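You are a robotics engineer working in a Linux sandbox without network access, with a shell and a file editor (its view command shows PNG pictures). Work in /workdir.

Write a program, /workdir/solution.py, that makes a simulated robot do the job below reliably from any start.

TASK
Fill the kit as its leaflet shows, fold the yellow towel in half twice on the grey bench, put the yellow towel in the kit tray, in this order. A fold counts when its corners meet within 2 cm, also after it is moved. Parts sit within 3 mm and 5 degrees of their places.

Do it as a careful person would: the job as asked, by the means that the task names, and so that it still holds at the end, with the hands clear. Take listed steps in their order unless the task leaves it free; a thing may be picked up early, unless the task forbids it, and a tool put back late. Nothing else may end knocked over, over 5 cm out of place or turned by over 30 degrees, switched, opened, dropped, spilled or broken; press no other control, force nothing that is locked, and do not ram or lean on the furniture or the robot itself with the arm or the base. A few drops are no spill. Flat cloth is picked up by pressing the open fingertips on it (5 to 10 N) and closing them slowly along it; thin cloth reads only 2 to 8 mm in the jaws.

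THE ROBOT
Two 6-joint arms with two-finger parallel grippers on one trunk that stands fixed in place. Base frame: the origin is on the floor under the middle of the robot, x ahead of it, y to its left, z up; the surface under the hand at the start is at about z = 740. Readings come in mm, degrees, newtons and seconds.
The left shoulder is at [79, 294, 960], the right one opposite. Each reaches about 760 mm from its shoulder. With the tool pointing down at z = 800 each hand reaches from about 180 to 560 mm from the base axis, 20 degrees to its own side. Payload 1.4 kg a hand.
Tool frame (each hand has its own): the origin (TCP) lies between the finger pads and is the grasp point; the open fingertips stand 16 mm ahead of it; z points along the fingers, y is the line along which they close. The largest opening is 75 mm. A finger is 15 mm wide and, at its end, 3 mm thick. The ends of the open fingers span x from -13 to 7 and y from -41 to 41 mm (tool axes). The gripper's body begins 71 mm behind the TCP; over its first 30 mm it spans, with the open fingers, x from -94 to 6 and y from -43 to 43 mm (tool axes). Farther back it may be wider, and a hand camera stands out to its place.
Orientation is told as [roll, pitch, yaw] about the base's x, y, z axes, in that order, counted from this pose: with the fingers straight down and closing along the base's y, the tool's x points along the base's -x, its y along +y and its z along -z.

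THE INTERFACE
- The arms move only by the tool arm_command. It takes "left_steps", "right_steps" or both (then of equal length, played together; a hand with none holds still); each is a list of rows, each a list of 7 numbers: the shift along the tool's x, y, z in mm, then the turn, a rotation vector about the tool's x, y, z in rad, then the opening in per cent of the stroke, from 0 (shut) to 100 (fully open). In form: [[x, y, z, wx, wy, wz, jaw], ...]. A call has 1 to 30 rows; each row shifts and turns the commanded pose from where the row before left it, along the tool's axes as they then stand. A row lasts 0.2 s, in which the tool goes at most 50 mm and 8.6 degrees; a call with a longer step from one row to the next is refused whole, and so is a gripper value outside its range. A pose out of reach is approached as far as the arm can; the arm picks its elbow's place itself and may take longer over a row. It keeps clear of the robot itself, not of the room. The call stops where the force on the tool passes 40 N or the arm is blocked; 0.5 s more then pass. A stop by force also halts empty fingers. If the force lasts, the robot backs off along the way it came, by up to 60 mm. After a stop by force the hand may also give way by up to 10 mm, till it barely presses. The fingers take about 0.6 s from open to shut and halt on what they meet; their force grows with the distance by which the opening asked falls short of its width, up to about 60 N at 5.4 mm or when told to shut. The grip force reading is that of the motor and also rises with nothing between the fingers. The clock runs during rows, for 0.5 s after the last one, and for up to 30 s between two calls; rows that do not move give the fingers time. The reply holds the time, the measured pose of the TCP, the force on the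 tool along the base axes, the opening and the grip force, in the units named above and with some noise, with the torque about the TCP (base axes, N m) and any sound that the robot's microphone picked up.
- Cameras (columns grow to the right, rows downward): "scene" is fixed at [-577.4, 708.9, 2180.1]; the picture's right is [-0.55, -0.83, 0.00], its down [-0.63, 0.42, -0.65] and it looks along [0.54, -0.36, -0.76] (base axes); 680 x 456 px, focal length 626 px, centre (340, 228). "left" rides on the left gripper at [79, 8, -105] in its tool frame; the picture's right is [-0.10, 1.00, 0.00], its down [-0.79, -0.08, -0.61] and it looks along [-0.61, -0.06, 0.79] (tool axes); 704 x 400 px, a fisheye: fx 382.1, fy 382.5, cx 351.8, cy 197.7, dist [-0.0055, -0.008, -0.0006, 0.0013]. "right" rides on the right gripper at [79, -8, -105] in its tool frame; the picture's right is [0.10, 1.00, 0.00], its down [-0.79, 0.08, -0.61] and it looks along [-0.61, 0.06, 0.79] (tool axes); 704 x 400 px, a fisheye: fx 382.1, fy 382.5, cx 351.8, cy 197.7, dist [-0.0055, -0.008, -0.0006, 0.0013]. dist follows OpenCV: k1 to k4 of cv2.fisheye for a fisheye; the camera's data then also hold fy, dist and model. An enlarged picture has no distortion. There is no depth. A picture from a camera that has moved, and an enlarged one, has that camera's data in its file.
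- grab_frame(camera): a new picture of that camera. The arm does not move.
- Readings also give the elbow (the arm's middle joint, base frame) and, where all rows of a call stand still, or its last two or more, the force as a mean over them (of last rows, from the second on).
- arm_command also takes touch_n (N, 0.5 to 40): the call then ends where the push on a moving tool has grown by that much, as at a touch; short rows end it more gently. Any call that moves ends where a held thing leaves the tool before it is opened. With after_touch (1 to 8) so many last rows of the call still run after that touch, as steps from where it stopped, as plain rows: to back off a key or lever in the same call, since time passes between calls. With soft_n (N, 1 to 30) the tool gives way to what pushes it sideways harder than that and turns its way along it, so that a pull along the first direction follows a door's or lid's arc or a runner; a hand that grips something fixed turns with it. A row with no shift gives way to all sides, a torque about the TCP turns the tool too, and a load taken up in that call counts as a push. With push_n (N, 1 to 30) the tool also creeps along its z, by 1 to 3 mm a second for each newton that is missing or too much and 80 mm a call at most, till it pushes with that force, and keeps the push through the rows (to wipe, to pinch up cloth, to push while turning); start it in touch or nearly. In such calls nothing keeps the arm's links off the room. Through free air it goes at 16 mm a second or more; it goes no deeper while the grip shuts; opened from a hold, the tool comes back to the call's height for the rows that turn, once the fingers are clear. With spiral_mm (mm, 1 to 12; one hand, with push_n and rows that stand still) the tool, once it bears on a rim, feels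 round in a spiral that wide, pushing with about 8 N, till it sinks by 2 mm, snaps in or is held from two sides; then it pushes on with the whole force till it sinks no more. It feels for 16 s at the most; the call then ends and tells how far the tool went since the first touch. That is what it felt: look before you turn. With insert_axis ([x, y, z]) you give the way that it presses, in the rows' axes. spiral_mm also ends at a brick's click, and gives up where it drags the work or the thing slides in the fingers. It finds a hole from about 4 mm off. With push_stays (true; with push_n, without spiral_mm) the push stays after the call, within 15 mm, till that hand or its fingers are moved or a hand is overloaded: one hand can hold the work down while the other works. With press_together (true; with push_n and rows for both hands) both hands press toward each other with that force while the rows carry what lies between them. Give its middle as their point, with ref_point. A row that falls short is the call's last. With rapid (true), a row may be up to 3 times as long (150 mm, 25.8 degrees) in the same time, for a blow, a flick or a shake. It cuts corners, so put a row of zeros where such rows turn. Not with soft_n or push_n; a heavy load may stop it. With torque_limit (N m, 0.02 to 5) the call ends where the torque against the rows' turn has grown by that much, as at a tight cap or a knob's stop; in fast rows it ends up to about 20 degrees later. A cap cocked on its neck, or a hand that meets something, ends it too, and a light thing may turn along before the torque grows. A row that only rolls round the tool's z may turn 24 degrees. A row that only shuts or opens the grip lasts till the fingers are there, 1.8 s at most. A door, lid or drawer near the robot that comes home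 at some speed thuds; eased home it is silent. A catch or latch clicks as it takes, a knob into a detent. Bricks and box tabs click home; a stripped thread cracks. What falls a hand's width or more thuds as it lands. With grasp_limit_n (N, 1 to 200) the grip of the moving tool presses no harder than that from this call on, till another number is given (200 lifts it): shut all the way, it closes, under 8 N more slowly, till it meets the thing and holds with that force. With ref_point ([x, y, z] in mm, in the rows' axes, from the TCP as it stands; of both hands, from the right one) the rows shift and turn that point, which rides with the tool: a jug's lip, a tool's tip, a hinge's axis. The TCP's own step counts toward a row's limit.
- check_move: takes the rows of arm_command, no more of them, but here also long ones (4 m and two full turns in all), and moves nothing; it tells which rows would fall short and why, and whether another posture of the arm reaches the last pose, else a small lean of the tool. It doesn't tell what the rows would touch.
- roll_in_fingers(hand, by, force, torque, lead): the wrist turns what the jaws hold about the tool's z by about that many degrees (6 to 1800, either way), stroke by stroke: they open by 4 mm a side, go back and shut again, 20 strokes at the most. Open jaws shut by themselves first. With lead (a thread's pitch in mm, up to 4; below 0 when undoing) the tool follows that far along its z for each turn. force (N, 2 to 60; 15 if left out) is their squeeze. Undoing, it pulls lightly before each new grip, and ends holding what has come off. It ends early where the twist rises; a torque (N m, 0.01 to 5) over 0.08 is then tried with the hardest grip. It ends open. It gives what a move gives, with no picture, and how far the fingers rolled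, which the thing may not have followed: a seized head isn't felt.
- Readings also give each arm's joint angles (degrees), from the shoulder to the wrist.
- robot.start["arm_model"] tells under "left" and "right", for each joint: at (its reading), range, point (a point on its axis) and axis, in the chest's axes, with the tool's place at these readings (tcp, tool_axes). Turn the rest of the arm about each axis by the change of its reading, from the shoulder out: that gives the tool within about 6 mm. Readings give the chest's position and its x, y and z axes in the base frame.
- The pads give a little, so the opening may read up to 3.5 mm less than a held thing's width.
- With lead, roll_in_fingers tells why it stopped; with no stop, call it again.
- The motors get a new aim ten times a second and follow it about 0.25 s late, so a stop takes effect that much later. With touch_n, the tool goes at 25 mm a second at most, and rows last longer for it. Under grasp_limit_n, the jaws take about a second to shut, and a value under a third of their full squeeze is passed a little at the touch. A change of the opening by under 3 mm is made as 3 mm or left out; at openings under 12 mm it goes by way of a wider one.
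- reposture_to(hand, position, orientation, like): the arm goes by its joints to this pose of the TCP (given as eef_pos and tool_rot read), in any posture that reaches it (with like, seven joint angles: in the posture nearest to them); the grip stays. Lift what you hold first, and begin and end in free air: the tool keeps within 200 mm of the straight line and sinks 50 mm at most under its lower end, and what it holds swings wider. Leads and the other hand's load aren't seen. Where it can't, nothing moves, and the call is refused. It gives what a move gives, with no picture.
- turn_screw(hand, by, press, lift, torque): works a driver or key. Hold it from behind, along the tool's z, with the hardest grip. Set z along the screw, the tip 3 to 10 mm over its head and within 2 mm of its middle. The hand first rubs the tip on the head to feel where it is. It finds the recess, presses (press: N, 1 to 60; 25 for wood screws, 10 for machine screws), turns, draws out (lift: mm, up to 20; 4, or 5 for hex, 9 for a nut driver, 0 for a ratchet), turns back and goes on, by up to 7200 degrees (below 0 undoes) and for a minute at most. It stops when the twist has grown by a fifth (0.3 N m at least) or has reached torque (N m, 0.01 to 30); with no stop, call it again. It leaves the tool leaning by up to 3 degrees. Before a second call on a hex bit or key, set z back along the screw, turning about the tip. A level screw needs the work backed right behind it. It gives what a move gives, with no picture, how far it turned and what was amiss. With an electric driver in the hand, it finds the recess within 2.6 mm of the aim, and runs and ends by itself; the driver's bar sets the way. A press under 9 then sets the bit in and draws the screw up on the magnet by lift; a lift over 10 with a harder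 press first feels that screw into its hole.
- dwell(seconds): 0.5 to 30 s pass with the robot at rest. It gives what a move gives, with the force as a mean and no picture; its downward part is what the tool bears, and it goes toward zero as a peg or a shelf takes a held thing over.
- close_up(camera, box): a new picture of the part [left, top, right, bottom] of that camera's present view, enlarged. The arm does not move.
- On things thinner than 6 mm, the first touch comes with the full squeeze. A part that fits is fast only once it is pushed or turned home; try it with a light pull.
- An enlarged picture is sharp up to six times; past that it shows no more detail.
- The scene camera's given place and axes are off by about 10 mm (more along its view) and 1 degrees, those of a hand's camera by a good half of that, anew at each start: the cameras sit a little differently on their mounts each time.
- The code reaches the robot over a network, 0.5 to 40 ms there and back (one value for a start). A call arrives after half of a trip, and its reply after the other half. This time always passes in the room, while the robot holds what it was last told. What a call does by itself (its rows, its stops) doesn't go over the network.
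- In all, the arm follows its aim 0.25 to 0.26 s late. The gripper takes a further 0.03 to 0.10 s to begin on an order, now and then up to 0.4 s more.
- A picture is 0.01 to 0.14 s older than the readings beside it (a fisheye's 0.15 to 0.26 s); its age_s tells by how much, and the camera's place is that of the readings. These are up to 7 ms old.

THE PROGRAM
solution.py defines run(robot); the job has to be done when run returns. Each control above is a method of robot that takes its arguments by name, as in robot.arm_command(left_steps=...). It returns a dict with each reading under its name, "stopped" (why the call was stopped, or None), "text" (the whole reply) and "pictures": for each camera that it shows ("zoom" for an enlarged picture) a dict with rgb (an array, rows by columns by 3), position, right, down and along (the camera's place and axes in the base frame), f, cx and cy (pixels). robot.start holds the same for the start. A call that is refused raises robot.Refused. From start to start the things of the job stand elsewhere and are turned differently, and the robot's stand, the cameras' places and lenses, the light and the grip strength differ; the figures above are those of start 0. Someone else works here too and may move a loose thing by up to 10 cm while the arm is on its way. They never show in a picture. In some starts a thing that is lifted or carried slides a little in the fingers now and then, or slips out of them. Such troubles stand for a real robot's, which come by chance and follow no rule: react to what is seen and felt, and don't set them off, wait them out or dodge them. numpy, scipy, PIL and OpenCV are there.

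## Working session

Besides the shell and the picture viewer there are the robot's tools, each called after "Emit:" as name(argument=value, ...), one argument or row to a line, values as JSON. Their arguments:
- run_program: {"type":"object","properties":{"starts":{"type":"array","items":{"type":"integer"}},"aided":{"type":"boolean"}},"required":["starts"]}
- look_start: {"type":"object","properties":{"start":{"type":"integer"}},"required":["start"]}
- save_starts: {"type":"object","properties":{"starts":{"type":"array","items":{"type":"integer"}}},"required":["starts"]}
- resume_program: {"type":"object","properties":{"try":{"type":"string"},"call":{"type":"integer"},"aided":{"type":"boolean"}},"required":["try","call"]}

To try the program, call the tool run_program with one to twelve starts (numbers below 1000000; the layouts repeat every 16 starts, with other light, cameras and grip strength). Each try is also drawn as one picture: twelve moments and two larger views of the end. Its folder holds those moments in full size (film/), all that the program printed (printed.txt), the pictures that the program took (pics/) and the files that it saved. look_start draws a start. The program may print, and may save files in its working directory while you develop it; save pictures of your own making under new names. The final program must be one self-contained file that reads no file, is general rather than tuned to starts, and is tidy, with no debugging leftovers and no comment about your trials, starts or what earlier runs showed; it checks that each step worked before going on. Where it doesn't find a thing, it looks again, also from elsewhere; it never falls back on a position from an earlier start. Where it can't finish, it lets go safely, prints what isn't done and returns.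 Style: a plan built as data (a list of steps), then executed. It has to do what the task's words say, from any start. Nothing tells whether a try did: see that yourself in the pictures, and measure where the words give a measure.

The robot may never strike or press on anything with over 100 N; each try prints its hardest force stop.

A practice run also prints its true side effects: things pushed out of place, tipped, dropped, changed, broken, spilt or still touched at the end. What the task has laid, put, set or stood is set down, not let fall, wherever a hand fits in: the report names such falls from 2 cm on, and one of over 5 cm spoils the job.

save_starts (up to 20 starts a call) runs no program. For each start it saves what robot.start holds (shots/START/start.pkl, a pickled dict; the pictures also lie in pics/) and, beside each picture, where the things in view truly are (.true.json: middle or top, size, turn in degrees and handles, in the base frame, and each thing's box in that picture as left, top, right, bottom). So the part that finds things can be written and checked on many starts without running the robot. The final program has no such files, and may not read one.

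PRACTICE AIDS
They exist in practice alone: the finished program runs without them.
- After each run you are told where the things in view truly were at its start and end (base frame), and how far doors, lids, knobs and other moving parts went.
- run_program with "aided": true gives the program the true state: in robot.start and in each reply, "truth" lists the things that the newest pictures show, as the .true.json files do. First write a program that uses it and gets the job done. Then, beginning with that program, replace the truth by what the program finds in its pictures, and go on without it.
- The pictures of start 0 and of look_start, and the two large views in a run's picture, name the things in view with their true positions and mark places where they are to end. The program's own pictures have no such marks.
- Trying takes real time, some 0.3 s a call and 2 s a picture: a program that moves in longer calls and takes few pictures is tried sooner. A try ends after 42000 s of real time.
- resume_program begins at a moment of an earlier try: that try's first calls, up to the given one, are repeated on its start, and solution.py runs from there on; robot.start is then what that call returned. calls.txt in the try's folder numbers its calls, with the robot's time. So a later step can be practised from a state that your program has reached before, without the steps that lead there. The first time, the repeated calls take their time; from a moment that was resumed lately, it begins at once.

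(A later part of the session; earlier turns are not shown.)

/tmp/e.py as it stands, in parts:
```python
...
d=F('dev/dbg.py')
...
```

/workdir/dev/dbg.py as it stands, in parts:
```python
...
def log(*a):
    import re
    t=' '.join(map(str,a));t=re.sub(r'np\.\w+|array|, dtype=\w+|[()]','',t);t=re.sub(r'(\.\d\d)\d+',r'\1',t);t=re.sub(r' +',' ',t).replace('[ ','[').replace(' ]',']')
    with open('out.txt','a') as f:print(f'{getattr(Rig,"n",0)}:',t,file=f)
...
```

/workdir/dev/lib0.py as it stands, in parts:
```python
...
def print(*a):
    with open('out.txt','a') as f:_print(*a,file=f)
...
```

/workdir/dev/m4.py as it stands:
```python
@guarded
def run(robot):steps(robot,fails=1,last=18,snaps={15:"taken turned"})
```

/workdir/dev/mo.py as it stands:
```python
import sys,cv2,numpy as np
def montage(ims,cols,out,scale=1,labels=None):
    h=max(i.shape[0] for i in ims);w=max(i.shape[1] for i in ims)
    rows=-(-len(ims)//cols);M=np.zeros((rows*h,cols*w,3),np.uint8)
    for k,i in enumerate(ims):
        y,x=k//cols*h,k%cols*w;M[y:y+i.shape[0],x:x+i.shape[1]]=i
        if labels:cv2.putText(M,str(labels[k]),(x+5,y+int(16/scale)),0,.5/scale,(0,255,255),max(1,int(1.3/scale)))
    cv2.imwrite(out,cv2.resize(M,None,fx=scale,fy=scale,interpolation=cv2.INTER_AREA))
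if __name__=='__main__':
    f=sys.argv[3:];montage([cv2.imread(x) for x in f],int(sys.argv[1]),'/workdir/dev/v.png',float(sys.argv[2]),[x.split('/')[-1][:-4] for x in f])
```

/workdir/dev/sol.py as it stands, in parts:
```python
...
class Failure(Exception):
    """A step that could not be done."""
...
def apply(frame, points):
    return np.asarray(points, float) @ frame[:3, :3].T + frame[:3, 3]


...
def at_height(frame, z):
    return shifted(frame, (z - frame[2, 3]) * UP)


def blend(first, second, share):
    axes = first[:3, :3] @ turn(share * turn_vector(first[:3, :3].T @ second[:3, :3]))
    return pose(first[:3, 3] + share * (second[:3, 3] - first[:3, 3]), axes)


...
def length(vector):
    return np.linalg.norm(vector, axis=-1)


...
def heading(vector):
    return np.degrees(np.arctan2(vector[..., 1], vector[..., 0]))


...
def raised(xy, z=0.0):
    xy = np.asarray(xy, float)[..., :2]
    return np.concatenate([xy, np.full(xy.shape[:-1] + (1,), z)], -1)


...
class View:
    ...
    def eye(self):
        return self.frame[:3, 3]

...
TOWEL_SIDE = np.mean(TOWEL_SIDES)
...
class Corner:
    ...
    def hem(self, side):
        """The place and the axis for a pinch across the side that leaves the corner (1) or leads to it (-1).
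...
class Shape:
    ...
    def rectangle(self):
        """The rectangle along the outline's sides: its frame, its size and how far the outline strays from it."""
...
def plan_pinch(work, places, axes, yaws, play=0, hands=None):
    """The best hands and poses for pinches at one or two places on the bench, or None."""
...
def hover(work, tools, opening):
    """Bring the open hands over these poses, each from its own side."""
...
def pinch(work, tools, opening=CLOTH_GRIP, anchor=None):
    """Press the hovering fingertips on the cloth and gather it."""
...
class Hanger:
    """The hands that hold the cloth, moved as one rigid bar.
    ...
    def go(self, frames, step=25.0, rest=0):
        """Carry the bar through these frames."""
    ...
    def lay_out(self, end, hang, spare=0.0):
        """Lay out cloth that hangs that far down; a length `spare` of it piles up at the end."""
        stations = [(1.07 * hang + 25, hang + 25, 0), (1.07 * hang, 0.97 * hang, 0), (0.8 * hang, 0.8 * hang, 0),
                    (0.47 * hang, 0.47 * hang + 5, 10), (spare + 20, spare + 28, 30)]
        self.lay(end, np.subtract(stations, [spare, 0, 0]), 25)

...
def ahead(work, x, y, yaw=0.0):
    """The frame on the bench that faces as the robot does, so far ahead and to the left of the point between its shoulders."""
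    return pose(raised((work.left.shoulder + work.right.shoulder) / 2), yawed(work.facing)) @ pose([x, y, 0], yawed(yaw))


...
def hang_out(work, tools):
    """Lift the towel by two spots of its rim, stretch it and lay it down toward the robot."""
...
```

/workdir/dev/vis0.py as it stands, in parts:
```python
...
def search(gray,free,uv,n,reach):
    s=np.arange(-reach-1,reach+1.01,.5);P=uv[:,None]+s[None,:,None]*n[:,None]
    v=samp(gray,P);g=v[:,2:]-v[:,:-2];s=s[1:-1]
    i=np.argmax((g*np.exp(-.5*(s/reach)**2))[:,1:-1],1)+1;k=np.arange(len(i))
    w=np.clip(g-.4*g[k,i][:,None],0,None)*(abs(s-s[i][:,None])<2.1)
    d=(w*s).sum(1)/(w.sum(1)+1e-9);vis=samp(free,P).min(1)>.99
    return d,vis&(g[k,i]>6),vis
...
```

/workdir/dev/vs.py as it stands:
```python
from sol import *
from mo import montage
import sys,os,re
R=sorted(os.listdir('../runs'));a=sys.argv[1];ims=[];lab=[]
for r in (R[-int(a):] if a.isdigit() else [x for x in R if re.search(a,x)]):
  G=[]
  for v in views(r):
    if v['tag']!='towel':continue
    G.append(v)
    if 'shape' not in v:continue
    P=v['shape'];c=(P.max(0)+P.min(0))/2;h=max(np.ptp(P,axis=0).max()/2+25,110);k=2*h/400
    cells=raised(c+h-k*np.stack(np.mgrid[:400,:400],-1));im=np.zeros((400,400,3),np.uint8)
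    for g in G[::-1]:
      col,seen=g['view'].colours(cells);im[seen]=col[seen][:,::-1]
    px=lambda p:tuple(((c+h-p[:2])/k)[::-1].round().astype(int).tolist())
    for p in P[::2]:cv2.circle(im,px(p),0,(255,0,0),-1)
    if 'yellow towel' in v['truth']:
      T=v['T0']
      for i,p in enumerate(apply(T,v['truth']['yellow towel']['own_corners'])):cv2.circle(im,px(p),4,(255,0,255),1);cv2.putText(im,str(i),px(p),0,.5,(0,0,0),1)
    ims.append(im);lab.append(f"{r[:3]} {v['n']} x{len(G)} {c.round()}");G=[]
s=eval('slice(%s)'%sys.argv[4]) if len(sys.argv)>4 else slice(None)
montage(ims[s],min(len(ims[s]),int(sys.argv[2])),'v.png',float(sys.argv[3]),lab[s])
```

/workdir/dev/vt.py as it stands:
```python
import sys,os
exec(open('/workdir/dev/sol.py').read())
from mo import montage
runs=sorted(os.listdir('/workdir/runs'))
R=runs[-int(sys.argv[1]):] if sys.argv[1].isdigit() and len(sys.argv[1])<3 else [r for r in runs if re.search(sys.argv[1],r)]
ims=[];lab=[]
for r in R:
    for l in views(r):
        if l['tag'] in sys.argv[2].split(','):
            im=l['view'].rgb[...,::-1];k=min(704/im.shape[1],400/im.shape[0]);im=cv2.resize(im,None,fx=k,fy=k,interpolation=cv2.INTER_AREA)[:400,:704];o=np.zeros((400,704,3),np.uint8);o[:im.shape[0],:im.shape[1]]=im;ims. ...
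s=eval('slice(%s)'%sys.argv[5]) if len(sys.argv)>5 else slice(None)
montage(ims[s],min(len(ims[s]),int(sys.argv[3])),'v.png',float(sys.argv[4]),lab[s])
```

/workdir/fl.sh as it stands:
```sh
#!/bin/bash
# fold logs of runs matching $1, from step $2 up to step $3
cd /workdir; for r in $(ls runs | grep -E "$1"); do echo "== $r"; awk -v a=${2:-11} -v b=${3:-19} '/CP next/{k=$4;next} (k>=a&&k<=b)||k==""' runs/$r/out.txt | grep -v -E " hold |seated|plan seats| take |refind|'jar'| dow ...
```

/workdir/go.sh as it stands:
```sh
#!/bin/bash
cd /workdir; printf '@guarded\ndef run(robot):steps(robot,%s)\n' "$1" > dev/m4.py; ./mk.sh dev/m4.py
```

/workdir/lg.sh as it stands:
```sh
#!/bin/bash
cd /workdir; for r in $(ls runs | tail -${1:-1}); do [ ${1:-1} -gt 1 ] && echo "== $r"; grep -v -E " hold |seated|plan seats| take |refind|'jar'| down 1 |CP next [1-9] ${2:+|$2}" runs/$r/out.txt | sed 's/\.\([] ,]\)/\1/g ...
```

```bash
cd /workdir && ./lg.sh; cd dev; python3 vt.py 1 snap,close,slant 3 0.6
```

```text
399: crease 42.49 ['left', -1, 26, 'right', 0, 0]
406: shut 14.0/5.8N z4 18.0/0.0N z207 [37,46,1] [[2,7,1],[4,9,3],[8,4,7]] SPREAD 11
411: taken 11.8/12.2N z46 5.6/12.8N z34 [31,48,1] [[2,8,1],[-9,10,3],[-6,6,11]] SPREAD 14
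415: alone 29.8/0.0N z204 5.6/12.9N z34 [31,48,1] [[2,8,1],[-9,10,3],[-6,6,10]] SPREAD 14
417: turned 29.8/0.1N z204 5.6/12.5N z36 [83,42,1] [[0,8,1],[-11,8,3],[-8,4,12]] SPREAD 15
421: out 29.8/0.1N z204 19.7/0.0N z84 [123,-222,6] [[1,5,1],[-8,8,3],[-7,4,10]] SPREAD 13
422: CP next 16 stow_towel t 944.0 317
424: shape 0.25 [46 -303] 94 [167 160] 5 [6, 4, 7, 7] [123,-222,6] [[1,5,1],[-8,8,3],[-7,4,10]] SPREAD 13
430: CP next 17 pat_towel t 961.8 333
432: shape 0.25 [48 -304] 94 [168 159] 5 [8, 4, 7, 7] [123,-222,6] [[1,5,1],[-8,8,3],[-7,4,9]] SPREAD 12
437: CP next 18 check_tray t 979.0 343
437: real time 343
```

View /workdir/dev/v.png

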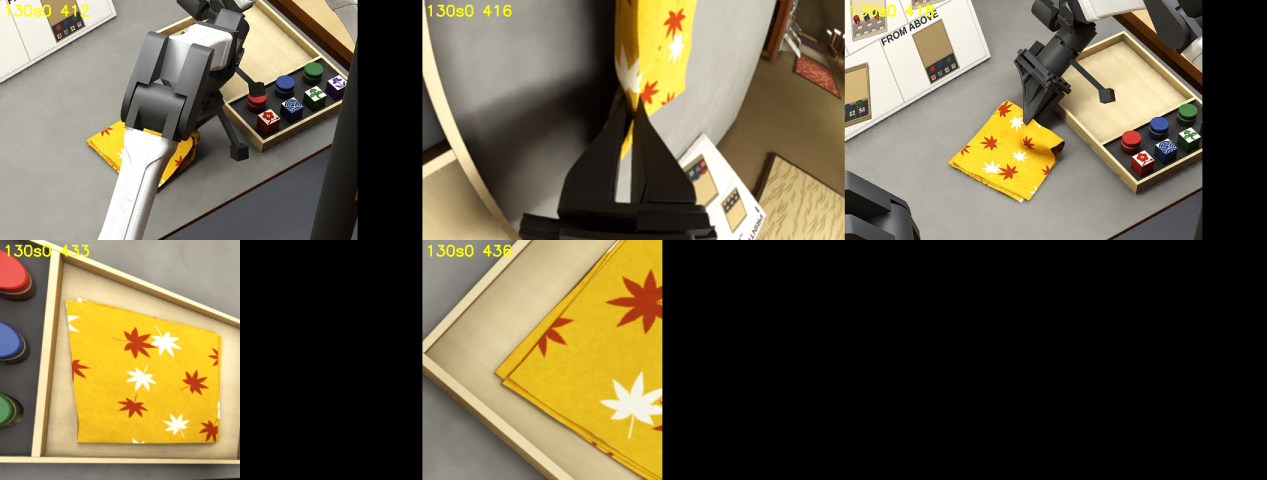

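```bash
cd /workdir && ./ed <<'EOF'
i=F('i')
i.sub('def trail_out','def hang_out','''def corner_spots(work):
    """Places and axes for a pinch: at the corner that stands out most, at the others, and failing that anywhere."""
    shape = work.towel
    middle = shape.points.mean(0)
    corners = sorted(shape.corners(), key=lambda corner: corner.doubt - length(corner.tip - middle) / 20 + work.random.uniform())
    return ([corner.hem(side) for corner in corners for side in (1, -1)]
            + [(0.7 * point + 0.3 * middle, 90) for point in shape.points[::30]])


def trail_out(work, spots, opening=50):
    """Lift the towel at the first of these spots that is in reach and trail it out across the bench.

    What only the right hand can reach is just brought over to the left one.
    """
    plans = (plan_pinch(work, [place], [axis], [(axis - 90, axis + 90)], 10, [arm]) for arm in work.arms for place, axis in spots)
    tools = next(filter(None, plans), None)
    if tools is None:
        raise Failure("the towel cannot be reached")
    log('trail', [(a.hand, t[:2, 3]) for a, t in tools.items()])
    hover(work, tools, opening)
    pinch(work, tools)
    hanger, hang = Hanger(work, tools, work.facing + 90), 1.3 * TOWEL_SIDE
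    if work.left in tools:
        hanger.go([at_height(blend(hanger.frame, ahead(work, 420, 200, 90), 0.4), 180)])
        hanger.lay_out(ahead(work, 390, -110, 90), hang)
    else:
        hanger.go([at_height(hanger.frame, hang)])
        hanger.lay_out(ahead(work, 390, 0, 90), hang, hang - 60)


''')
i.rep("def hang_out(work, tools):","def hang_out(work, tools, opening=50):")
i.rep('''    hover(work, tools, 50)
    pinch(work, tools)
    hanger, (near''','''    hover(work, tools, opening)
    pinch(work, tools)
    hanger, (near''')
i.rep('def spread_towel','''def unfold(work):
    """Open a badly folded towel by lifting its top layer alone, near the open edge."""
    frame, size, _ = work.towel.rectangle()
    axis, places = heading(frame[:3, 0]), apply(frame, raised((size / 2 - 42) * [[1, -1], [1, 1]]))
    tools = size[1] > 0.8 * TOWEL_SIDE and plan_pinch(work, places, [axis] * 2, [(axis - 90, axis + 90)] * 2, 20)
    log('unfold', bool(tools))
    work.towel_size = None
    if tools:
        hang_out(work, tools, 40)
    else:
        trail_out(work, [(places[0], axis), *corner_spots(work)], 40)


def spread_towel''')
i.rep('''        if tools:
            hang_out(work, tools)
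        else:
            trail_out(work)
''','''        if work.towel_size is not None:
            unfold(work)
        elif tools:
            hang_out(work, tools)
        else:
            trail_out(work, corner_spots(work))
''')
EOF
./go.sh 'fails=3'; cp -r src src_mid
```

```text
(no output)
```

Emit:
run_program(
  starts=[0,1,3,7,12,13,14,4,6,10,11,15],
  aided=true,
)

```text
start 0: the program ran to its end; ended at 1060 s after 462 calls; force stops 0; side effects: kit towel on the floor; picture: runs/131_start0/film.png
truly, at the start (base frame, mm): red plum stamp middle [372.0, -189.0, 760.0], turned 6.0 degrees; blue wave stamp middle [398.0, -303.0, 760.0], turned 167.0 degrees; green pine stamp middle [606.0, -168.0, 760.0], turned 37.0 degrees; purple iris stamp middle [316.0, -292.0, 760.0], turned 147.0 degrees; red ink jar middle [464.0, -340.0, 760.0], turned 137.0 degrees; blue ink jar middle [444.0, -231.0, 760.0], turned 59.0 degrees; green ink jar middle [509.0, -223.0, 760.0], turned 87.0 degrees; yellow towel middle [476.0, 320.0, 761.0], its own corners [[503.0, 335.0, 741.0], [512.0, 238.0, 748.0], [498.0, 262.0, 789.0], [377.0, 364.0, 741.0]], 28% lying open; grey bench top [585.0, 180.0, 740.0], turned 90.0 degrees; kit tray top [499.0, -5.0, 745.0], turned 90.0 degrees; kit tray middle [445.0, -5.0, 753.0], turned -90.0 degrees
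truly, at the end (base frame, mm): red plum stamp middle [315.0, -220.0, 765.0], turned -91.0 degrees; blue wave stamp middle [314.0, -272.0, 765.0], turned -91.0 degrees; green pine stamp middle [313.0, -324.0, 765.0], turned -91.0 degrees; purple iris stamp middle [311.0, -376.0, 765.0], turned -91.0 degrees; red ink jar middle [366.0, -235.0, 765.0], turned 88.0 degrees; blue ink jar middle [365.0, -299.0, 765.0], turned 38.0 degrees; green ink jar middle [362.0, -363.0, 765.0], turned -25.0 degrees; yellow towel middle [182.0, -597.0, 14.0], its own corners [[138.0, -478.0, 1.0], [207.0, -477.0, 14.0], [169.0, -589.0, 5.0], [183.0, -669.0, 1.0]], 29% lying open; grey bench top [585.0, 180.0, 740.0], turned 90.0 degrees; kit tray top [503.0, -302.0, 745.0], turned 89.0 degrees; kit tray middle [449.0, -301.0, 753.0], turned -91.0 degrees; kit leaflet middle [786.0, 47.0, 873.0], turned -83.0 degrees

start 1: the program ran to its end; ended at 1306 s after 522 calls; force stops 1, the hardest at 40 N; side effects: none; picture: runs/131_start1/film.png
truly, at the start (base frame, mm): red plum stamp middle [551.0, -199.0, 760.0], turned -67.0 degrees; blue wave stamp middle [334.0, -167.0, 760.0], turned 156.0 degrees; green pine stamp middle [480.0, -362.0, 760.0], turned -59.0 degrees; purple iris stamp middle [310.0, -283.0, 760.0], turned 82.0 degrees; red ink jar middle [302.0, -226.0, 760.0], turned -63.0 degrees; blue ink jar middle [540.0, -277.0, 760.0], turned -150.0 degrees; green ink jar middle [447.0, -282.0, 760.0], turned 86.0 degrees; yellow towel middle [399.0, 375.0, 759.0], its own corners [[425.0, 394.0, 741.0], [435.0, 286.0, 743.0], [425.0, 311.0, 793.0], [273.0, 464.0, 741.0]], 28% lying open; grey bench top [535.0, 180.0, 740.0], turned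 90.0 degrees; kit tray top [449.0, -5.0, 745.0], turned 90.0 degrees; kit tray middle [395.0, -5.0, 753.0], turned -90.0 degrees
truly, at the end (base frame, mm): red plum stamp middle [265.0, -220.0, 765.0], turned -91.0 degrees; blue wave stamp middle [264.0, -272.0, 765.0], turned -91.0 degrees; green pine stamp middle [263.0, -324.0, 765.0], turned -91.0 degrees; purple iris stamp middle [260.0, -377.0, 765.0], turned -92.0 degrees; red ink jar middle [316.0, -235.0, 765.0], turned -142.0 degrees; blue ink jar middle [314.0, -299.0, 765.0], turned -49.0 degrees; green ink jar middle [311.0, -363.0, 765.0], turned 127.0 degrees; yellow towel middle [410.0, 131.0, 749.0], its own corners [[410.0, 306.0, 741.0], [366.0, 173.0, 741.0], [337.0, 132.0, 741.0], [512.0, -5.0, 741.0]], 46% lying open; grey bench top [535.0, 180.0, 740.0], turned 90.0 degrees; kit tray top [452.0, -303.0, 745.0], turned 89.0 degrees; kit tray middle [398.0, -302.0, 753.0], turned -91.0 degrees
solution.py:1508: RuntimeWarning: invalid value encountered in arccos
  log('plan', destination.__name__, np.degrees(np.arccos(-tool[2, 2])))

start 3: the program ran to its end; ended at 771 s after 354 calls; force stops 0; side effects: none; picture: runs/131_start3/film.png
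truly, at the start (base frame, mm): red plum stamp middle [469.0, -462.0, 760.0], turned 153.0 degrees; blue wave stamp middle [343.0, -427.0, 760.0], turned -110.0 degrees; green pine stamp middle [434.0, -355.0, 760.0], turned -116.0 degrees; purple iris stamp middle [275.0, -371.0, 760.0], turned -157.0 degrees; red ink jar middle [602.0, -404.0, 760.0], turned 125.0 degrees; blue ink jar middle [350.0, -339.0, 760.0], turned 105.0 degrees; green ink jar middle [608.0, -285.0, 760.0], turned 156.0 degrees; yellow towel middle [365.0, 190.0, 760.0], its own corners [[384.0, 218.0, 741.0], [400.0, 116.0, 745.0], [392.0, 127.0, 783.0], [249.0, 248.0, 741.0]], 27% lying open; grey bench top [535.0, 30.0, 740.0], turned 90.0 degrees; kit tray top [449.0, -155.0, 745.0], turned 90.0 degrees; kit tray middle [395.0, -155.0, 753.0], turned -90.0 degrees
truly, at the end (base frame, mm): red plum stamp middle [266.0, -317.0, 765.0], turned -91.0 degrees; blue wave stamp middle [265.0, -369.0, 765.0], turned -91.0 degrees; green pine stamp middle [264.0, -421.0, 765.0], turned -91.0 degrees; purple iris stamp middle [262.0, -475.0, 765.0], turned -90.0 degrees; red ink jar middle [316.0, -332.0, 765.0], turned -106.0 degrees; blue ink jar middle [316.0, -396.0, 765.0], turned -152.0 degrees; green ink jar middle [313.0, -460.0, 765.0], turned 107.0 degrees; yellow towel middle [444.0, 39.0, 743.0], its own corners [[523.0, 187.0, 742.0], [467.0, -90.0, 741.0], [536.0, -110.0, 742.0], [519.0, 196.0, 752.0]], 52% lying open; grey bench top [535.0, 30.0, 740.0], turned 90.0 degrees; kit tray top [454.0, -398.0, 745.0], turned 89.0 degrees; kit tray middle [400.0, -398.0, 753.0], turned -91.0 degrees
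solution.py:1508: RuntimeWarning: invalid value encountered in arccos
  log('plan', destination.__name__, np.degrees(np.arccos(-tool[2, 2])))

start 7: the program ran to its end; ended at 1489 s after 583 calls; force stops 0; side effects: none; picture: runs/131_start7/film.png
truly, at the start (base frame, mm): red plum stamp middle [451.0, -370.0, 760.0], turned 154.0 degrees; blue wave stamp middle [568.0, -199.0, 760.0], turned -55.0 degrees; green pine stamp middle [654.0, -255.0, 760.0], turned 27.0 degrees; purple iris stamp middle [410.0, -156.0, 760.0], turned -72.0 degrees; red ink jar middle [733.0, -232.0, 760.0], turned -146.0 degrees; blue ink jar middle [547.0, -281.0, 760.0], turned 126.0 degrees; green ink jar middle [435.0, -262.0, 760.0], turned 105.0 degrees; yellow towel middle [435.0, 380.0, 759.0], its own corners [[459.0, 392.0, 741.0], [424.0, 289.0, 741.0], [448.0, 324.0, 782.0], [360.0, 477.0, 741.0]], 24% lying open; grey bench top [635.0, 180.0, 740.0], turned 90.0 degrees; kit tray top [549.0, -5.0, 745.0], turned 90.0 degrees; kit tray middle [495.0, -5.0, 753.0], turned -90.0 degrees
truly, at the end (base frame, mm): red plum stamp middle [363.0, -223.0, 765.0], turned -90.0 degrees; blue wave stamp middle [362.0, -276.0, 765.0], turned -91.0 degrees; green pine stamp middle [361.0, -328.0, 765.0], turned -91.0 degrees; purple iris stamp middle [360.0, -380.0, 765.0], turned -90.0 degrees; red ink jar middle [413.0, -237.0, 765.0], turned -146.0 degrees; blue ink jar middle [413.0, -302.0, 765.0], turned 50.0 degrees; green ink jar middle [412.0, -367.0, 765.0], turned -16.0 degrees; yellow towel middle [441.0, 32.0, 744.0], its own corners [[439.0, -133.0, 745.0], [448.0, 169.0, 742.0], [532.0, 196.0, 741.0], [491.0, -109.0, 741.0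]], 56% lying open; grey bench top [635.0, 180.0, 740.0], turned 90.0 degrees; kit tray top [551.0, -303.0, 745.0], turned 90.0 degrees; kit tray middle [497.0, -303.0, 753.0], turned -90.0 degrees

start 12: the program ran to its end; ended at 663 s after 312 calls; force stops 0; side effects: kit towel on the floor; picture: runs/131_start12/film.png
truly, at the start (base frame, mm): red plum stamp middle [544.0, -384.0, 760.0], turned -145.0 degrees; blue wave stamp middle [236.0, -366.0, 760.0], turned -152.0 degrees; green pine stamp middle [437.0, -390.0, 760.0], turned 10.0 degrees; purple iris stamp middle [486.0, -334.0, 760.0], turned -20.0 degrees; red ink jar middle [313.0, -261.0, 760.0], turned 162.0 degrees; blue ink jar middle [334.0, -370.0, 760.0], turned -70.0 degrees; green ink jar middle [480.0, -277.0, 760.0], turned 2.0 degrees; yellow towel middle [368.0, 324.0, 759.0], its own corners [[394.0, 341.0, 741.0], [380.0, 239.0, 746.0], [397.0, 271.0, 793.0], [275.0, 432.0, 741.0]], 26% lying open; grey bench top [535.0, 80.0, 740.0], turned 90.0 degrees; kit tray top [449.0, -105.0, 745.0], turned 90.0 degrees; kit tray middle [395.0, -105.0, 753.0], turned -90.0 degrees
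truly, at the end (base frame, mm): red plum stamp middle [264.0, -321.0, 765.0], turned -91.0 degrees; blue wave stamp middle [263.0, -373.0, 765.0], turned -91.0 degrees; green pine stamp middle [262.0, -425.0, 765.0], turned -91.0 degrees; purple iris stamp middle [262.0, -476.0, 765.0], turned -91.0 degrees; red ink jar middle [315.0, -336.0, 765.0], turned 86.0 degrees; blue ink jar middle [315.0, -399.0, 765.0], turned -142.0 degrees; green ink jar middle [313.0, -464.0, 765.0], turned -74.0 degrees; yellow towel middle [159.0, -575.0, 12.0], its own corners [[65.0, -535.0, 1.0], [99.0, -622.0, 23.0], [268.0, -576.0, 12.0], [164.0, -403.0, 15.0]], 37% lying open; grey bench top [535.0, 80.0, 740.0], turned 90.0 degrees; kit tray top [453.0, -401.0, 745.0], turned 89.0 degrees; kit tray middle [399.0, -400.0, 753.0], turned -91.0 degrees; kit leaflet middle [728.0, -167.0, 873.0], turned -96.0 degrees
solution.py:1508: RuntimeWarning: invalid value encountered in arccos
  log('plan', destination.__name__, np.degrees(np.arccos(-tool[2, 2])))

start 13: the program ran to its end; ended at 1295 s after 547 calls; force stops 0; side effects: none; picture: runs/131_start13/film.png
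truly, at the start (base frame, mm): red plum stamp middle [718.0, -157.0, 760.0], turned -113.0 degrees; blue wave stamp middle [350.0, -208.0, 760.0], turned 11.0 degrees; green pine stamp middle [687.0, -241.0, 760.0], turned -31.0 degrees; purple iris stamp middle [463.0, -267.0, 760.0], turned -54.0 degrees; red ink jar middle [565.0, -260.0, 760.0], turned 40.0 degrees; blue ink jar middle [496.0, -368.0, 760.0], turned 31.0 degrees; green ink jar middle [362.0, -284.0, 760.0], turned -12.0 degrees; yellow towel middle [428.0, 282.0, 761.0], its own corners [[457.0, 287.0, 741.0], [433.0, 188.0, 755.0], [425.0, 210.0, 794.0], [332.0, 401.0, 741.0]], 28% lying open; grey bench top [585.0, 130.0, 740.0], turned 90.0 degrees; kit tray top [499.0, -55.0, 745.0], turned 90.0 degrees; kit tray middle [445.0, -55.0, 753.0], turned -90.0 degrees
truly, at the end (base frame, mm): red plum stamp middle [315.0, -274.0, 765.0], turned -91.0 degrees; blue wave stamp middle [314.0, -326.0, 765.0], turned -91.0 degrees; green pine stamp middle [313.0, -378.0, 765.0], turned -91.0 degrees; purple iris stamp middle [312.0, -430.0, 765.0], turned -91.0 degrees; red ink jar middle [366.0, -289.0, 765.0], turned 115.0 degrees; blue ink jar middle [364.0, -353.0, 765.0], turned 15.0 degrees; green ink jar middle [363.0, -417.0, 765.0], turned 61.0 degrees; yellow towel middle [426.0, 194.0, 755.0], its own corners [[421.0, 292.0, 741.0], [395.0, 210.0, 759.0], [558.0, 160.0, 742.0], [551.0, 217.0, 762.0]], 34% lying open; grey bench top [585.0, 130.0, 740.0], turned 90.0 degrees; kit tray top [503.0, -355.0, 745.0], turned 89.0 degrees; kit tray middle [449.0, -355.0, 753.0], turned -91.0 degrees

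start 14: the program ran to its end; ended at 1271 s after 540 calls; force stops 0; side effects: none; picture: runs/131_start14/film.png
truly, at the start (base frame, mm): red plum stamp middle [508.0, -364.0, 760.0], turned 20.0 degrees; blue wave stamp middle [716.0, -202.0, 760.0], turned -113.0 degrees; green pine stamp middle [366.0, -326.0, 760.0], turned -123.0 degrees; purple iris stamp middle [332.0, -246.0, 760.0], turned 19.0 degrees; red ink jar middle [454.0, -298.0, 760.0], turned 61.0 degrees; blue ink jar middle [425.0, -220.0, 760.0], turned 34.0 degrees; green ink jar middle [284.0, -323.0, 760.0], turned 16.0 degrees; yellow towel middle [472.0, 237.0, 761.0], its own corners [[501.0, 253.0, 742.0], [480.0, 156.0, 746.0], [487.0, 171.0, 790.0], [400.0, 325.0, 741.0]], 25% lying open; grey bench top [585.0, 130.0, 740.0], turned 90.0 degrees; kit tray top [499.0, -55.0, 745.0], turned 90.0 degrees; kit tray middle [445.0, -55.0, 753.0], turned -90.0 degrees
truly, at the end (base frame, mm): red plum stamp middle [309.0, 19.0, 765.0], turned -90.0 degrees; blue wave stamp middle [310.0, -33.0, 765.0], turned -90.0 degrees; green pine stamp middle [309.0, -85.0, 765.0], turned -90.0 degrees; purple iris stamp middle [310.0, -138.0, 765.0], turned -90.0 degrees; red ink jar middle [361.0, 5.0, 765.0], turned 140.0 degrees; blue ink jar middle [361.0, -59.0, 765.0], turned 49.0 degrees; green ink jar middle [360.0, -123.0, 765.0], turned -46.0 degrees; yellow towel middle [474.0, -56.0, 751.0], its own corners [[560.0, 16.0, 751.0], [536.0, 22.0, 751.0], [540.0, 18.0, 747.0], [570.0, 3.0, 753.0]], 27% lying open; grey bench top [585.0, 130.0, 740.0], turned 90.0 degrees; kit tray top [500.0, -59.0, 745.0], turned 90.0 degrees
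solution.py:1508: RuntimeWarning: invalid value encountered in arccos
  log('plan', destination.__name__, np.degrees(np.arccos(-tool[2, 2])))

start 4: the program ran to its end; ended at 903 s after 388 calls; force stops 0; side effects: none; picture: runs/131_start4/film.png
truly, at the start (base frame, mm): red plum stamp middle [222.0, -255.0, 760.0], turned -29.0 degrees; blue wave stamp middle [512.0, -288.0, 760.0], turned -136.0 degrees; green pine stamp middle [409.0, -389.0, 760.0], turned -167.0 degrees; purple iris stamp middle [223.0, -311.0, 760.0], turned 173.0 degrees; red ink jar middle [353.0, -318.0, 760.0], turned -147.0 degrees; blue ink jar middle [319.0, -389.0, 760.0], turned -154.0 degrees; green ink jar middle [565.0, -317.0, 760.0], turned -4.0 degrees; yellow towel middle [437.0, 305.0, 761.0], its own corners [[471.0, 307.0, 741.0], [433.0, 221.0, 749.0], [431.0, 230.0, 781.0], [374.0, 445.0, 741.0]], 29% lying open; grey bench top [535.0, 80.0, 740.0], turned 90.0 degrees; kit tray top [449.0, -105.0, 745.0], turned 90.0 degrees; kit tray middle [395.0, -105.0, 753.0], turned -90.0 degrees
truly, at the end (base frame, mm): red plum stamp middle [265.0, -311.0, 765.0], turned -91.0 degrees; blue wave stamp middle [264.0, -363.0, 765.0], turned -91.0 degrees; green pine stamp middle [262.0, -415.0, 765.0], turned -91.0 degrees; purple iris stamp middle [261.0, -469.0, 765.0], turned -91.0 degrees; red ink jar middle [315.0, -327.0, 765.0], turned -133.0 degrees; blue ink jar middle [315.0, -391.0, 765.0], turned -125.0 degrees; green ink jar middle [313.0, -455.0, 765.0], turned 85.0 degrees; yellow towel middle [356.0, -217.0, 755.0], its own corners [[265.0, -231.0, 759.0], [225.0, -79.0, 752.0], [485.0, -91.0, 741.0], [325.0, -256.0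, 741.0]], 50% lying open; grey bench top [535.0, 80.0, 740.0], turned 90.0 degrees; kit tray top [453.0, -392.0, 745.0], turned 89.0 degrees; kit tray middle [399.0, -391.0, 753.0], turned -91.0 degrees; kit leaflet middle [736.0, -17.0, 873.0], turned -90.0 degrees

start 6: the program ran to its end; ended at 1067 s after 437 calls; force stops 0; side effects: none; picture: runs/131_start6/film.png
truly, at the start (base frame, mm): red plum stamp middle [323.0, -384.0, 760.0], turned 69.0 degrees; blue wave stamp middle [600.0, -374.0, 760.0], turned -72.0 degrees; green pine stamp middle [373.0, -404.0, 760.0], turned 176.0 degrees; purple iris stamp middle [329.0, -480.0, 760.0], turned 167.0 degrees; red ink jar middle [482.0, -445.0, 760.0], turned 16.0 degrees; blue ink jar middle [387.0, -516.0, 760.0], turned 17.0 degrees; green ink jar middle [554.0, -443.0, 760.0], turned 67.0 degrees; yellow towel middle [415.0, 136.0, 760.0], its own corners [[443.0, 154.0, 741.0], [408.0, 50.0, 752.0], [431.0, 61.0, 792.0], [341.0, 261.0, 741.0]], 26% lying open; grey bench top [585.0, -20.0, 740.0], turned 90.0 degrees; kit tray top [499.0, -205.0, 745.0], turned 90.0 degrees; kit tray middle [445.0, -205.0, 753.0], turned -90.0 degrees
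truly, at the end (base frame, mm): red plum stamp middle [313.0, -323.0, 765.0], turned -90.0 degrees; blue wave stamp middle [312.0, -375.0, 765.0], turned -91.0 degrees; green pine stamp middle [312.0, -427.0, 765.0], turned -90.0 degrees; red ink jar middle [364.0, -338.0, 765.0], turned 30.0 degrees; blue ink jar middle [363.0, -401.0, 765.0], turned 136.0 degrees; yellow towel middle [418.0, 38.0, 744.0], its own corners [[495.0, -123.0, 741.0], [481.0, 179.0, 741.0], [431.0, 204.0, 760.0], [476.0, -96.0, 747.0]], 52% lying open; grey bench top [585.0, -20.0, 740.0], turned 90.0 degrees; kit tray top [502.0, -403.0, 745.0], turned 90.0 degrees; kit tray middle [448.0, -403.0, 753.0], turned -90.0 degrees; kit leaflet middle [780.0, -172.0, 873.0], turned -94.0 degrees

start 10: the program ran to its end; ended at 953 s after 436 calls; force stops 0; side effects: none; picture: runs/131_start10/film.png
truly, at the start (base frame, mm): red plum stamp middle [310.0, -403.0, 760.0], turned -28.0 degrees; blue wave stamp middle [598.0, -376.0, 760.0], turned -109.0 degrees; green pine stamp middle [544.0, -471.0, 760.0], turned -115.0 degrees; purple iris stamp middle [427.0, -497.0, 760.0], turned 57.0 degrees; red ink jar middle [487.0, -341.0, 760.0], turned 179.0 degrees; blue ink jar middle [467.0, -406.0, 760.0], turned -47.0 degrees; green ink jar middle [683.0, -385.0, 760.0], turned 134.0 degrees; yellow towel middle [446.0, 258.0, 761.0], its own corners [[474.0, 273.0, 741.0], [459.0, 171.0, 755.0], [434.0, 174.0, 765.0], [379.0, 389.0, 741.0]], 27% lying open; grey bench top [585.0, 30.0, 740.0], turned 90.0 degrees; kit tray top [499.0, -155.0, 745.0], turned 90.0 degrees; kit tray middle [445.0, -155.0, 753.0], turned -90.0 degrees
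truly, at the end (base frame, mm): red plum stamp middle [306.0, -83.0, 765.0], turned -89.0 degrees; blue wave stamp middle [307.0, -135.0, 765.0], turned -89.0 degrees; green pine stamp middle [308.0, -187.0, 765.0], turned -88.0 degrees; purple iris stamp middle [309.0, -239.0, 765.0], turned -89.0 degrees; red ink jar middle [358.0, -96.0, 765.0], turned -73.0 degrees; blue ink jar middle [358.0, -159.0, 765.0], turned -61.0 degrees; green ink jar middle [359.0, -225.0, 765.0], turned 149.0 degrees; yellow towel middle [491.0, -160.0, 749.0], its own corners [[571.0, -90.0, 746.0], [561.0, -81.0, 750.0], [558.0, -75.0, 748.0], [541.0, -90.0, 750.0]], 27% lying open; grey bench top [585.0, 30.0, 740.0], turned 90.0 degrees; kit tray top [498.0, -158.0, 745.0], turned 91.0 degrees

start 11: the program ran to its end; ended at 1452 s after 579 calls; force stops 0; side effects: kit towel on the floor; picture: runs/131_start11/film.png
truly, at the start (base frame, mm): red plum stamp middle [572.0, -308.0, 760.0], turned -174.0 degrees; blue wave stamp middle [640.0, -223.0, 760.0], turned 39.0 degrees; green pine stamp middle [423.0, -368.0, 760.0], turned 5.0 degrees; purple iris stamp middle [440.0, -276.0, 760.0], turned 77.0 degrees; red ink jar middle [359.0, -236.0, 760.0], turned 89.0 degrees; blue ink jar middle [669.0, -369.0, 760.0], turned 170.0 degrees; green ink jar middle [510.0, -262.0, 760.0], turned -135.0 degrees; yellow towel middle [484.0, 264.0, 761.0], its own corners [[507.0, 295.0, 741.0], [512.0, 177.0, 745.0], [497.0, 196.0, 800.0], [373.0, 349.0, 741.0]], 26% lying open; grey bench top [635.0, 130.0, 740.0], turned 90.0 degrees; kit tray top [549.0, -55.0, 745.0], turned 90.0 degrees; kit tray middle [495.0, -55.0, 753.0], turned -90.0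 degrees
truly, at the end (base frame, mm): red plum stamp middle [364.0, -271.0, 765.0], turned -90.0 degrees; blue wave stamp middle [363.0, -323.0, 765.0], turned -90.0 degrees; green pine stamp middle [362.0, -375.0, 765.0], turned -91.0 degrees; purple iris stamp middle [362.0, -428.0, 765.0], turned -90.0 degrees; red ink jar middle [413.0, -287.0, 765.0], turned 57.0 degrees; blue ink jar middle [413.0, -350.0, 765.0], turned -164.0 degrees; green ink jar middle [412.0, -415.0, 765.0], turned -147.0 degrees; yellow towel middle [191.0, -615.0, 19.0], its own corners [[221.0, -699.0, 8.0], [170.0, -640.0, 30.0], [102.0, -642.0, 1.0], [215.0, -504.0, 13.0]], 20% lying open; kit tray top [552.0, -351.0, 745.0], turned 90.0 degrees; kit tray middle [498.0, -351.0, 753.0], turned -90.0 degrees

start 15: the program ran to its end; ended at 1764 s after 726 calls; force stops 0; side effects: none; picture: runs/131_start15/film.png
truly, at the start (base frame, mm): red plum stamp middle [614.0, -334.0, 760.0], turned -79.0 degrees; blue wave stamp middle [350.0, -277.0, 760.0], turned 97.0 degrees; green pine stamp middle [711.0, -236.0, 760.0], turned -129.0 degrees; purple iris stamp middle [368.0, -354.0, 760.0], turned -96.0 degrees; red ink jar middle [537.0, -265.0, 760.0], turned 67.0 degrees; blue ink jar middle [427.0, -309.0, 760.0], turned 27.0 degrees; green ink jar middle [475.0, -469.0, 760.0], turned 50.0 degrees; yellow towel middle [439.0, 262.0, 761.0], its own corners [[463.0, 266.0, 741.0], [458.0, 172.0, 743.0], [462.0, 208.0, 787.0], [337.0, 334.0, 741.0]], 27% lying open; grey bench top [635.0, 80.0, 740.0], turned 90.0 degrees; kit tray top [549.0, -105.0, 745.0], turned 90.0 degrees; kit tray middle [495.0, -105.0, 753.0], turned -90.0 degrees
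truly, at the end (base frame, mm): red plum stamp middle [367.0, -318.0, 765.0], turned -90.0 degrees; blue wave stamp middle [367.0, -370.0, 765.0], turned -90.0 degrees; green pine stamp middle [367.0, -423.0, 765.0], turned -90.0 degrees; purple iris stamp middle [366.0, -474.0, 765.0], turned -90.0 degrees; red ink jar middle [418.0, -333.0, 765.0], turned 97.0 degrees; blue ink jar middle [418.0, -396.0, 765.0], turned 84.0 degrees; green ink jar middle [418.0, -460.0, 765.0], turned 140.0 degrees; yellow towel middle [431.0, 33.0, 743.0], its own corners [[498.0, 188.0, 741.0], [497.0, 205.0, 755.0], [527.0, -121.0, 747.0], [464.0, -123.0, 741.0]], 54% lying open; grey bench top [635.0, 80.0, 740.0], turned 90.0 degrees; kit tray top [557.0, -397.0, 745.0], turned 90.0 degrees; kit tray middle [503.0, -397.0, 753.0], turned -90.0 degrees
```

```bash
cd /workdir; cat > sm.py <<'EOF'
import sys,os,re
R=[r for r in sorted(os.listdir('/workdir/runs')) if re.search(sys.argv[1],r)]
for r in R:
    o=[];k=3
    for l in open(f'/workdir/runs/{r}/out.txt'):
        w=l.split()
        if 'CP next' in l:k=int(w[3])
        elif ' shape ' in l:
            m=re.search(r'\] -?\d+ \[(\d+)\. (\d+)\.\] (\d+)',l);s=f'{m[1]}x{m[2]}/{m[3]}'
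            if k==10:o.append(w[2][1:] if w[2][0]=='0' else w[2])
            else:
                e=re.search(r'SPREAD (\d+)',l);c=re.search(r'(\[\[.*\]\])$',l.strip())
                if c and not e:
                    import numpy as np
                    c=np.array(eval(c[1]));d=np.linalg.norm(c[:,None]-c,axis=-1)+np.eye(4)*999;e=[0,'%d,%d'%(d.min(),d.min(1).max())]
                if k!=16:o.append({12:'F1',14:'F2',17:'TRAY'}.get(k,str(k))+f'@{w[0][:-1]}({s} e{e[1] if e else ""})')
        elif w[1:2]==['trail']:o.append('T')
        elif w[1:2]==['unfold']:o.append('U')
        elif w[1:2]==['taut']:o.append('H%d'%float(w[3]))
        elif 'FAIL' in l:o.append('<<'+w[0]+' '.join(w[-6:])+'>>')
        elif 'REACH' in l:o.append('R'+('b' if 'body' in l else 'a' if 'other arm' in l else ''))
        elif 'STOP' in l and 'left the tool' not in l:o.append('STOP@'+w[0])
        elif 'real time' in l:o.append('t'+w[-1])
        elif 'Error' in l:o.append(l.strip())
    print(r,' '.join(o))
EOF
python3 sm.py ^131
```

```text
131_start0 .26 T .37 H292 .49 H270 .18 T .32 .89 T .59 T .51 H253 .53 H217 .68 H277 <<414:towel does not lie open yet>> .96 <<431:fingers did not catch the cloth>> <<458:towel is nowhere to be seen>> t1513
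131_start1 .28 T .27 T .34 H204 .48 H341 .45 H286 .53 T .4 H306 .43 H266 .78 H266 .86 <<383:fingers did not catch the cloth>> .17 U T <<404:fingers did not catch the cloth>> .14 T .32 H288 .43 H176 .79 Ra Rb H256 STOP@487: .85 F1@520(170x301/41 e50,222) <<521:the towel's corners do not meet>> t1828
131_start10 .27 T .54 H233 .78 H232 .81 F1@351(168x316/4 e7,53) F2@380(163x164/7 e37) TRAY@416(164x166/10 e31) t1067
131_start11 .26 T .36 H264 .33 H182 .53 <<323:fingers did not catch the cloth>> .52 T .45 H249 .26 H215 .66 H236 .82 F1@440(166x316/4 e5,9) F2@470(162x156/19 e4,59) <<473:the towel's corners do not meet>> .23 U T .21 T .29 .72 H227 <<578:towel is nowhere to be seen>> t1891
131_start12 .25 T .52 H248 .36 H269 <<257:towel is nowhere to be seen>> <<287:towel is nowhere to be seen>> <<311:towel is nowhere to be seen>> t658
131_start13 .27 T .52 H263 .66 H239 .93 H268 .83 F1@308(154x309/27 e15,121) <<309:the towel's corners do not meet>> .44 U <<319:fingers did not catch the cloth>> .45 T .22 T .43 H283 .55 H298 .4 H347 .64 T .11 T .28 H218 .06 T .31 H319 <<546:towel does not lie open yet>> t1899
131_start14 .24 T .46 H271 .28 T .58 .97 F1@301(157x337/4 e6,11) F2@331(165x173/15 e57) <<334:the towel's corners do not meet>> .26 U T .47 H271 .62 H267 .93 F1@429(153x332/7 e10,33) F2@459(174x162/8 e36) <<479:fingers did not catch the cloth>> F2@484(174x163/10 e34) TRAY@520(166x169/9 e38) t1818
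131_start15 .27 T .48 H275 .2 T .18 T .35 H175 .55 T .47 H214 .91 F1@469(166x313/4 e14,26) F2@500(156x199/32 e50,103) <<503:the towel's corners do not meet>> .27 U T <<512:fingers did not catch the cloth>> .25 T .31 .29 H256 .41 H241 .59 H251 .88 T .36 H240 R .27 .49 H251 .74 F1@724(171x337/17 e22,63) <<725:the towel's corners do not meet>> t2355
131_start3 .27 T .38 .35 H347 .42 <<255:fingers did not catch the cloth>> .22 T .34 H256 .68 H248 Ra <<319:not get where they were sent>> Ra Ra .82 F1@352(165x313/14 e14,71) <<353:the towel's corners do not meet>> t1031
131_start4 .29 T .4 H276 .81 H259 .85 F1@303(155x337/12 e6,16) R <<323:not get where they were sent>> F1@330(166x114/19 e3,16) <<331:the towel's corners do not meet>> .18 U T .35 H303 .51 <<384:fingers did not catch the cloth>> t1216
131_start6 .27 T .47 H255 .78 R <<301:not get where they were sent>> STOP@302: .36 T .38 H234 .46 H285 .54 H248 .84 F1@420(180x326/16 e41,72) <<421:the towel's corners do not meet>> .54 U <<433:fingers did not catch the cloth>> t1360
131_start7 .24 T .46 H307 .31 T .47 H300 .29 .58 T .37 H279 .46 <<345:fingers did not catch the cloth>> .45 T .45 H259 .6 H253 .79 F1@441(164x318/9 e13,33) F2@470(170x184/22 e26,42) <<473:the towel's corners do not meet>> .28 U T .53 H249 .63 H216 .8 H251 .78 F1@581(188x318/9 e57,88) <<582:the towel's corners do not meet>> t2084
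```

```bash
cd /workdir && ./fl.sh '131_start(12|10)$' 10 12 'pair|refused' 130 | head -70; cd dev; python3 vs.py '131_start(0|10|13|4)$' 8 0.5 0,40
```

```text
== 131_start10
33: cal left [0.9 1.8 1.6 1 1.1 1.2 0.9 0.9 0.8 0.7]
59: cal right [0.9 0.7 1.3 1 0.8 1.4 0.7 1.6 0.7 1.1]
267: shape 0.27 [-19 425] -30 [219 156] 46 [[29,428,1],[14,326,15],[-11,329,25],[-66,544,1]]
267: trail ['left',[-69.5,519]]
273: shut 2.8/14.8N z6 29.7/0.0N z207 [[29,428,1],[14,327,16],[-17,326,18],[-54,549,16]]
275: hung 2.5/13.7N z446 29.7/0.1N z207 [[16,534,168],[75,519,41],[-1,569,192],[10,552,451]]
277: laid 2.5/13.5N z12 29.7/0.1N z207 [[41,340,4],[6,370,1],[6,269,2],[7,81,21]]
285: shape 0.54 [-9 171] 58 [282 233] 68 [[89,261,5],[-27,355,1],[7,203,2],[41,42,17]]
292: shut 3.7/6.7N z8 13.1/12.1N z-1 [[83,246,13],[-32,328,4],[9,209,2],[44,45,16]]
298: taut 255.65 233.59
299: hung 2.3/52.2N z323 12.7/9.4N z324 [[158,139,329],[173,341,320],[151,351,16],[124,90,16]]
300: laid 2.3/52.9N z11 12.7/8.7N z10 [[-116,133,26],[-121,341,8],[165,346,1],[78,92,1]]
309: shape 0.78 [3 223] -1 [319 259] 35 [[-187,144,4],[-159,335,18],[165,346,1],[78,92,1]]
317: shut 2.5/18.0N z3 3.7/7.7N z-2 [[-178,142,4],[-151,345,18],[133,340,1],[87,91,1]]
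319: taut 248.76 232.88
320: hung 2.5/16.9N z322 3.5/6.9N z324 [[176,45,45],[141,311,24],[169,352,315],[172,92,323]]
321: laid 2.5/17.2N z12 3.5/7.9N z10 [[120,7,7],[151,316,1],[-123,347,1],[-123,90,7]]
331: shape 0.81 [-3 178] -5 [281 314] 22 [27,2,5,-2] [[120,7,7],[148,318,1],[-104,346,2],[-128,88,2]]
331: hem 316 316 175 284.0 [3 4] True [[1,158,7],[1,-154,1],[255,-159,2],[255,100,2]]
332: hem 316 316 175 284.0 [3 4] True [[1,158,7],[1,-154,1],[255,-159,2],[255,100,2]]
341: shut 2.8/1.5N z4 2.8/2.9N z-1 [[98,7,6],[127,318,1],[-83,343,2],[-117,83,2]]
343: hung 2.8/2.0N z158 2.8/1.8N z158 [[189,39,14],[160,342,8],[156,350,7],[140,64,25]]
344: laid 2.8/2.5N z9 2.8/2.1N z9 [[73,40,1],[74,349,1],[69,354,1],[33,76,1]]
351: shape 0.5 [-9 196] 0 [168 316] 4 [3,6,5,3] [[73,40,1],[74,349,1],[69,354,1],[33,76,1]]
== 131_start12
174: shape 0.25 [-46 435] -18 [218 139] 34 [[-1,446,1],[-15,344,6],[2,376,53],[-120,537,1]]
174: trail ['left',[-119.5,497.4]]
181: shut 3.6/7.0N z4 29.8/0.2N z203 [[-1,446,1],[-15,344,6],[0,378,54],[-129,541,1]]
183: hung 2.9/3.6N z445 29.8/0.0N z203 [[41,468,173],[93,533,49],[46,498,193],[35,482,475]]
185: laid 2.9/3.9N z7 29.8/0.1N z203 [[86,277,5],[81,332,1],[64,184,3],[57,43,8]]
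195: shape 0.52 [46 114] 54 [296 217] 67 [[134,219,5],[58,301,1],[59,137,2],[52,18,6]]
202: shut 11.6/6.0N z5 2.6/12.6N z4 [[150,211,11],[59,296,1],[47,125,3],[41,12,28]]
205: taut 262.63 248.52
206: hung 3.9/11.6N z322 2.7/3.5N z325 [[214,290,269],[208,305,138],[225,160,237],[190,65,336]]
207: laid 4.6/12.2N z10 2.7/3.8N z11 [[-119,301,11],[53,277,1],[-80,164,1],[-96,80,25]]
216: shape 0.36 [-54 159] -5 [169 262] 51 [[-150,300,7],[42,283,1],[-81,167,1],[-116,101,28]]
225: shut 8.5/5.3N z4 18.4/6.5N z2 [[-138,298,12],[32,284,1],[-81,169,1],[-124,76,38]]
228: taut 283.68 269.64
229: hung 2.7/14.2N z322 3.7/21.7N z317 [[205,308,310],[237,195,57],[179,101,204],[183,65,328]]
230: laid 2.7/14.3N z8 3.7/20.9N z12 [[-90,314,3],[132,181,1],[-52,125,1],[-108,69,30]]
257: FAIL spread the towel the towel is nowhere to be seen
287: FAIL spread the towel the towel is nowhere to be seen
311: FAIL spread the towel the towel is nowhere to be seen
312: real time 658
```

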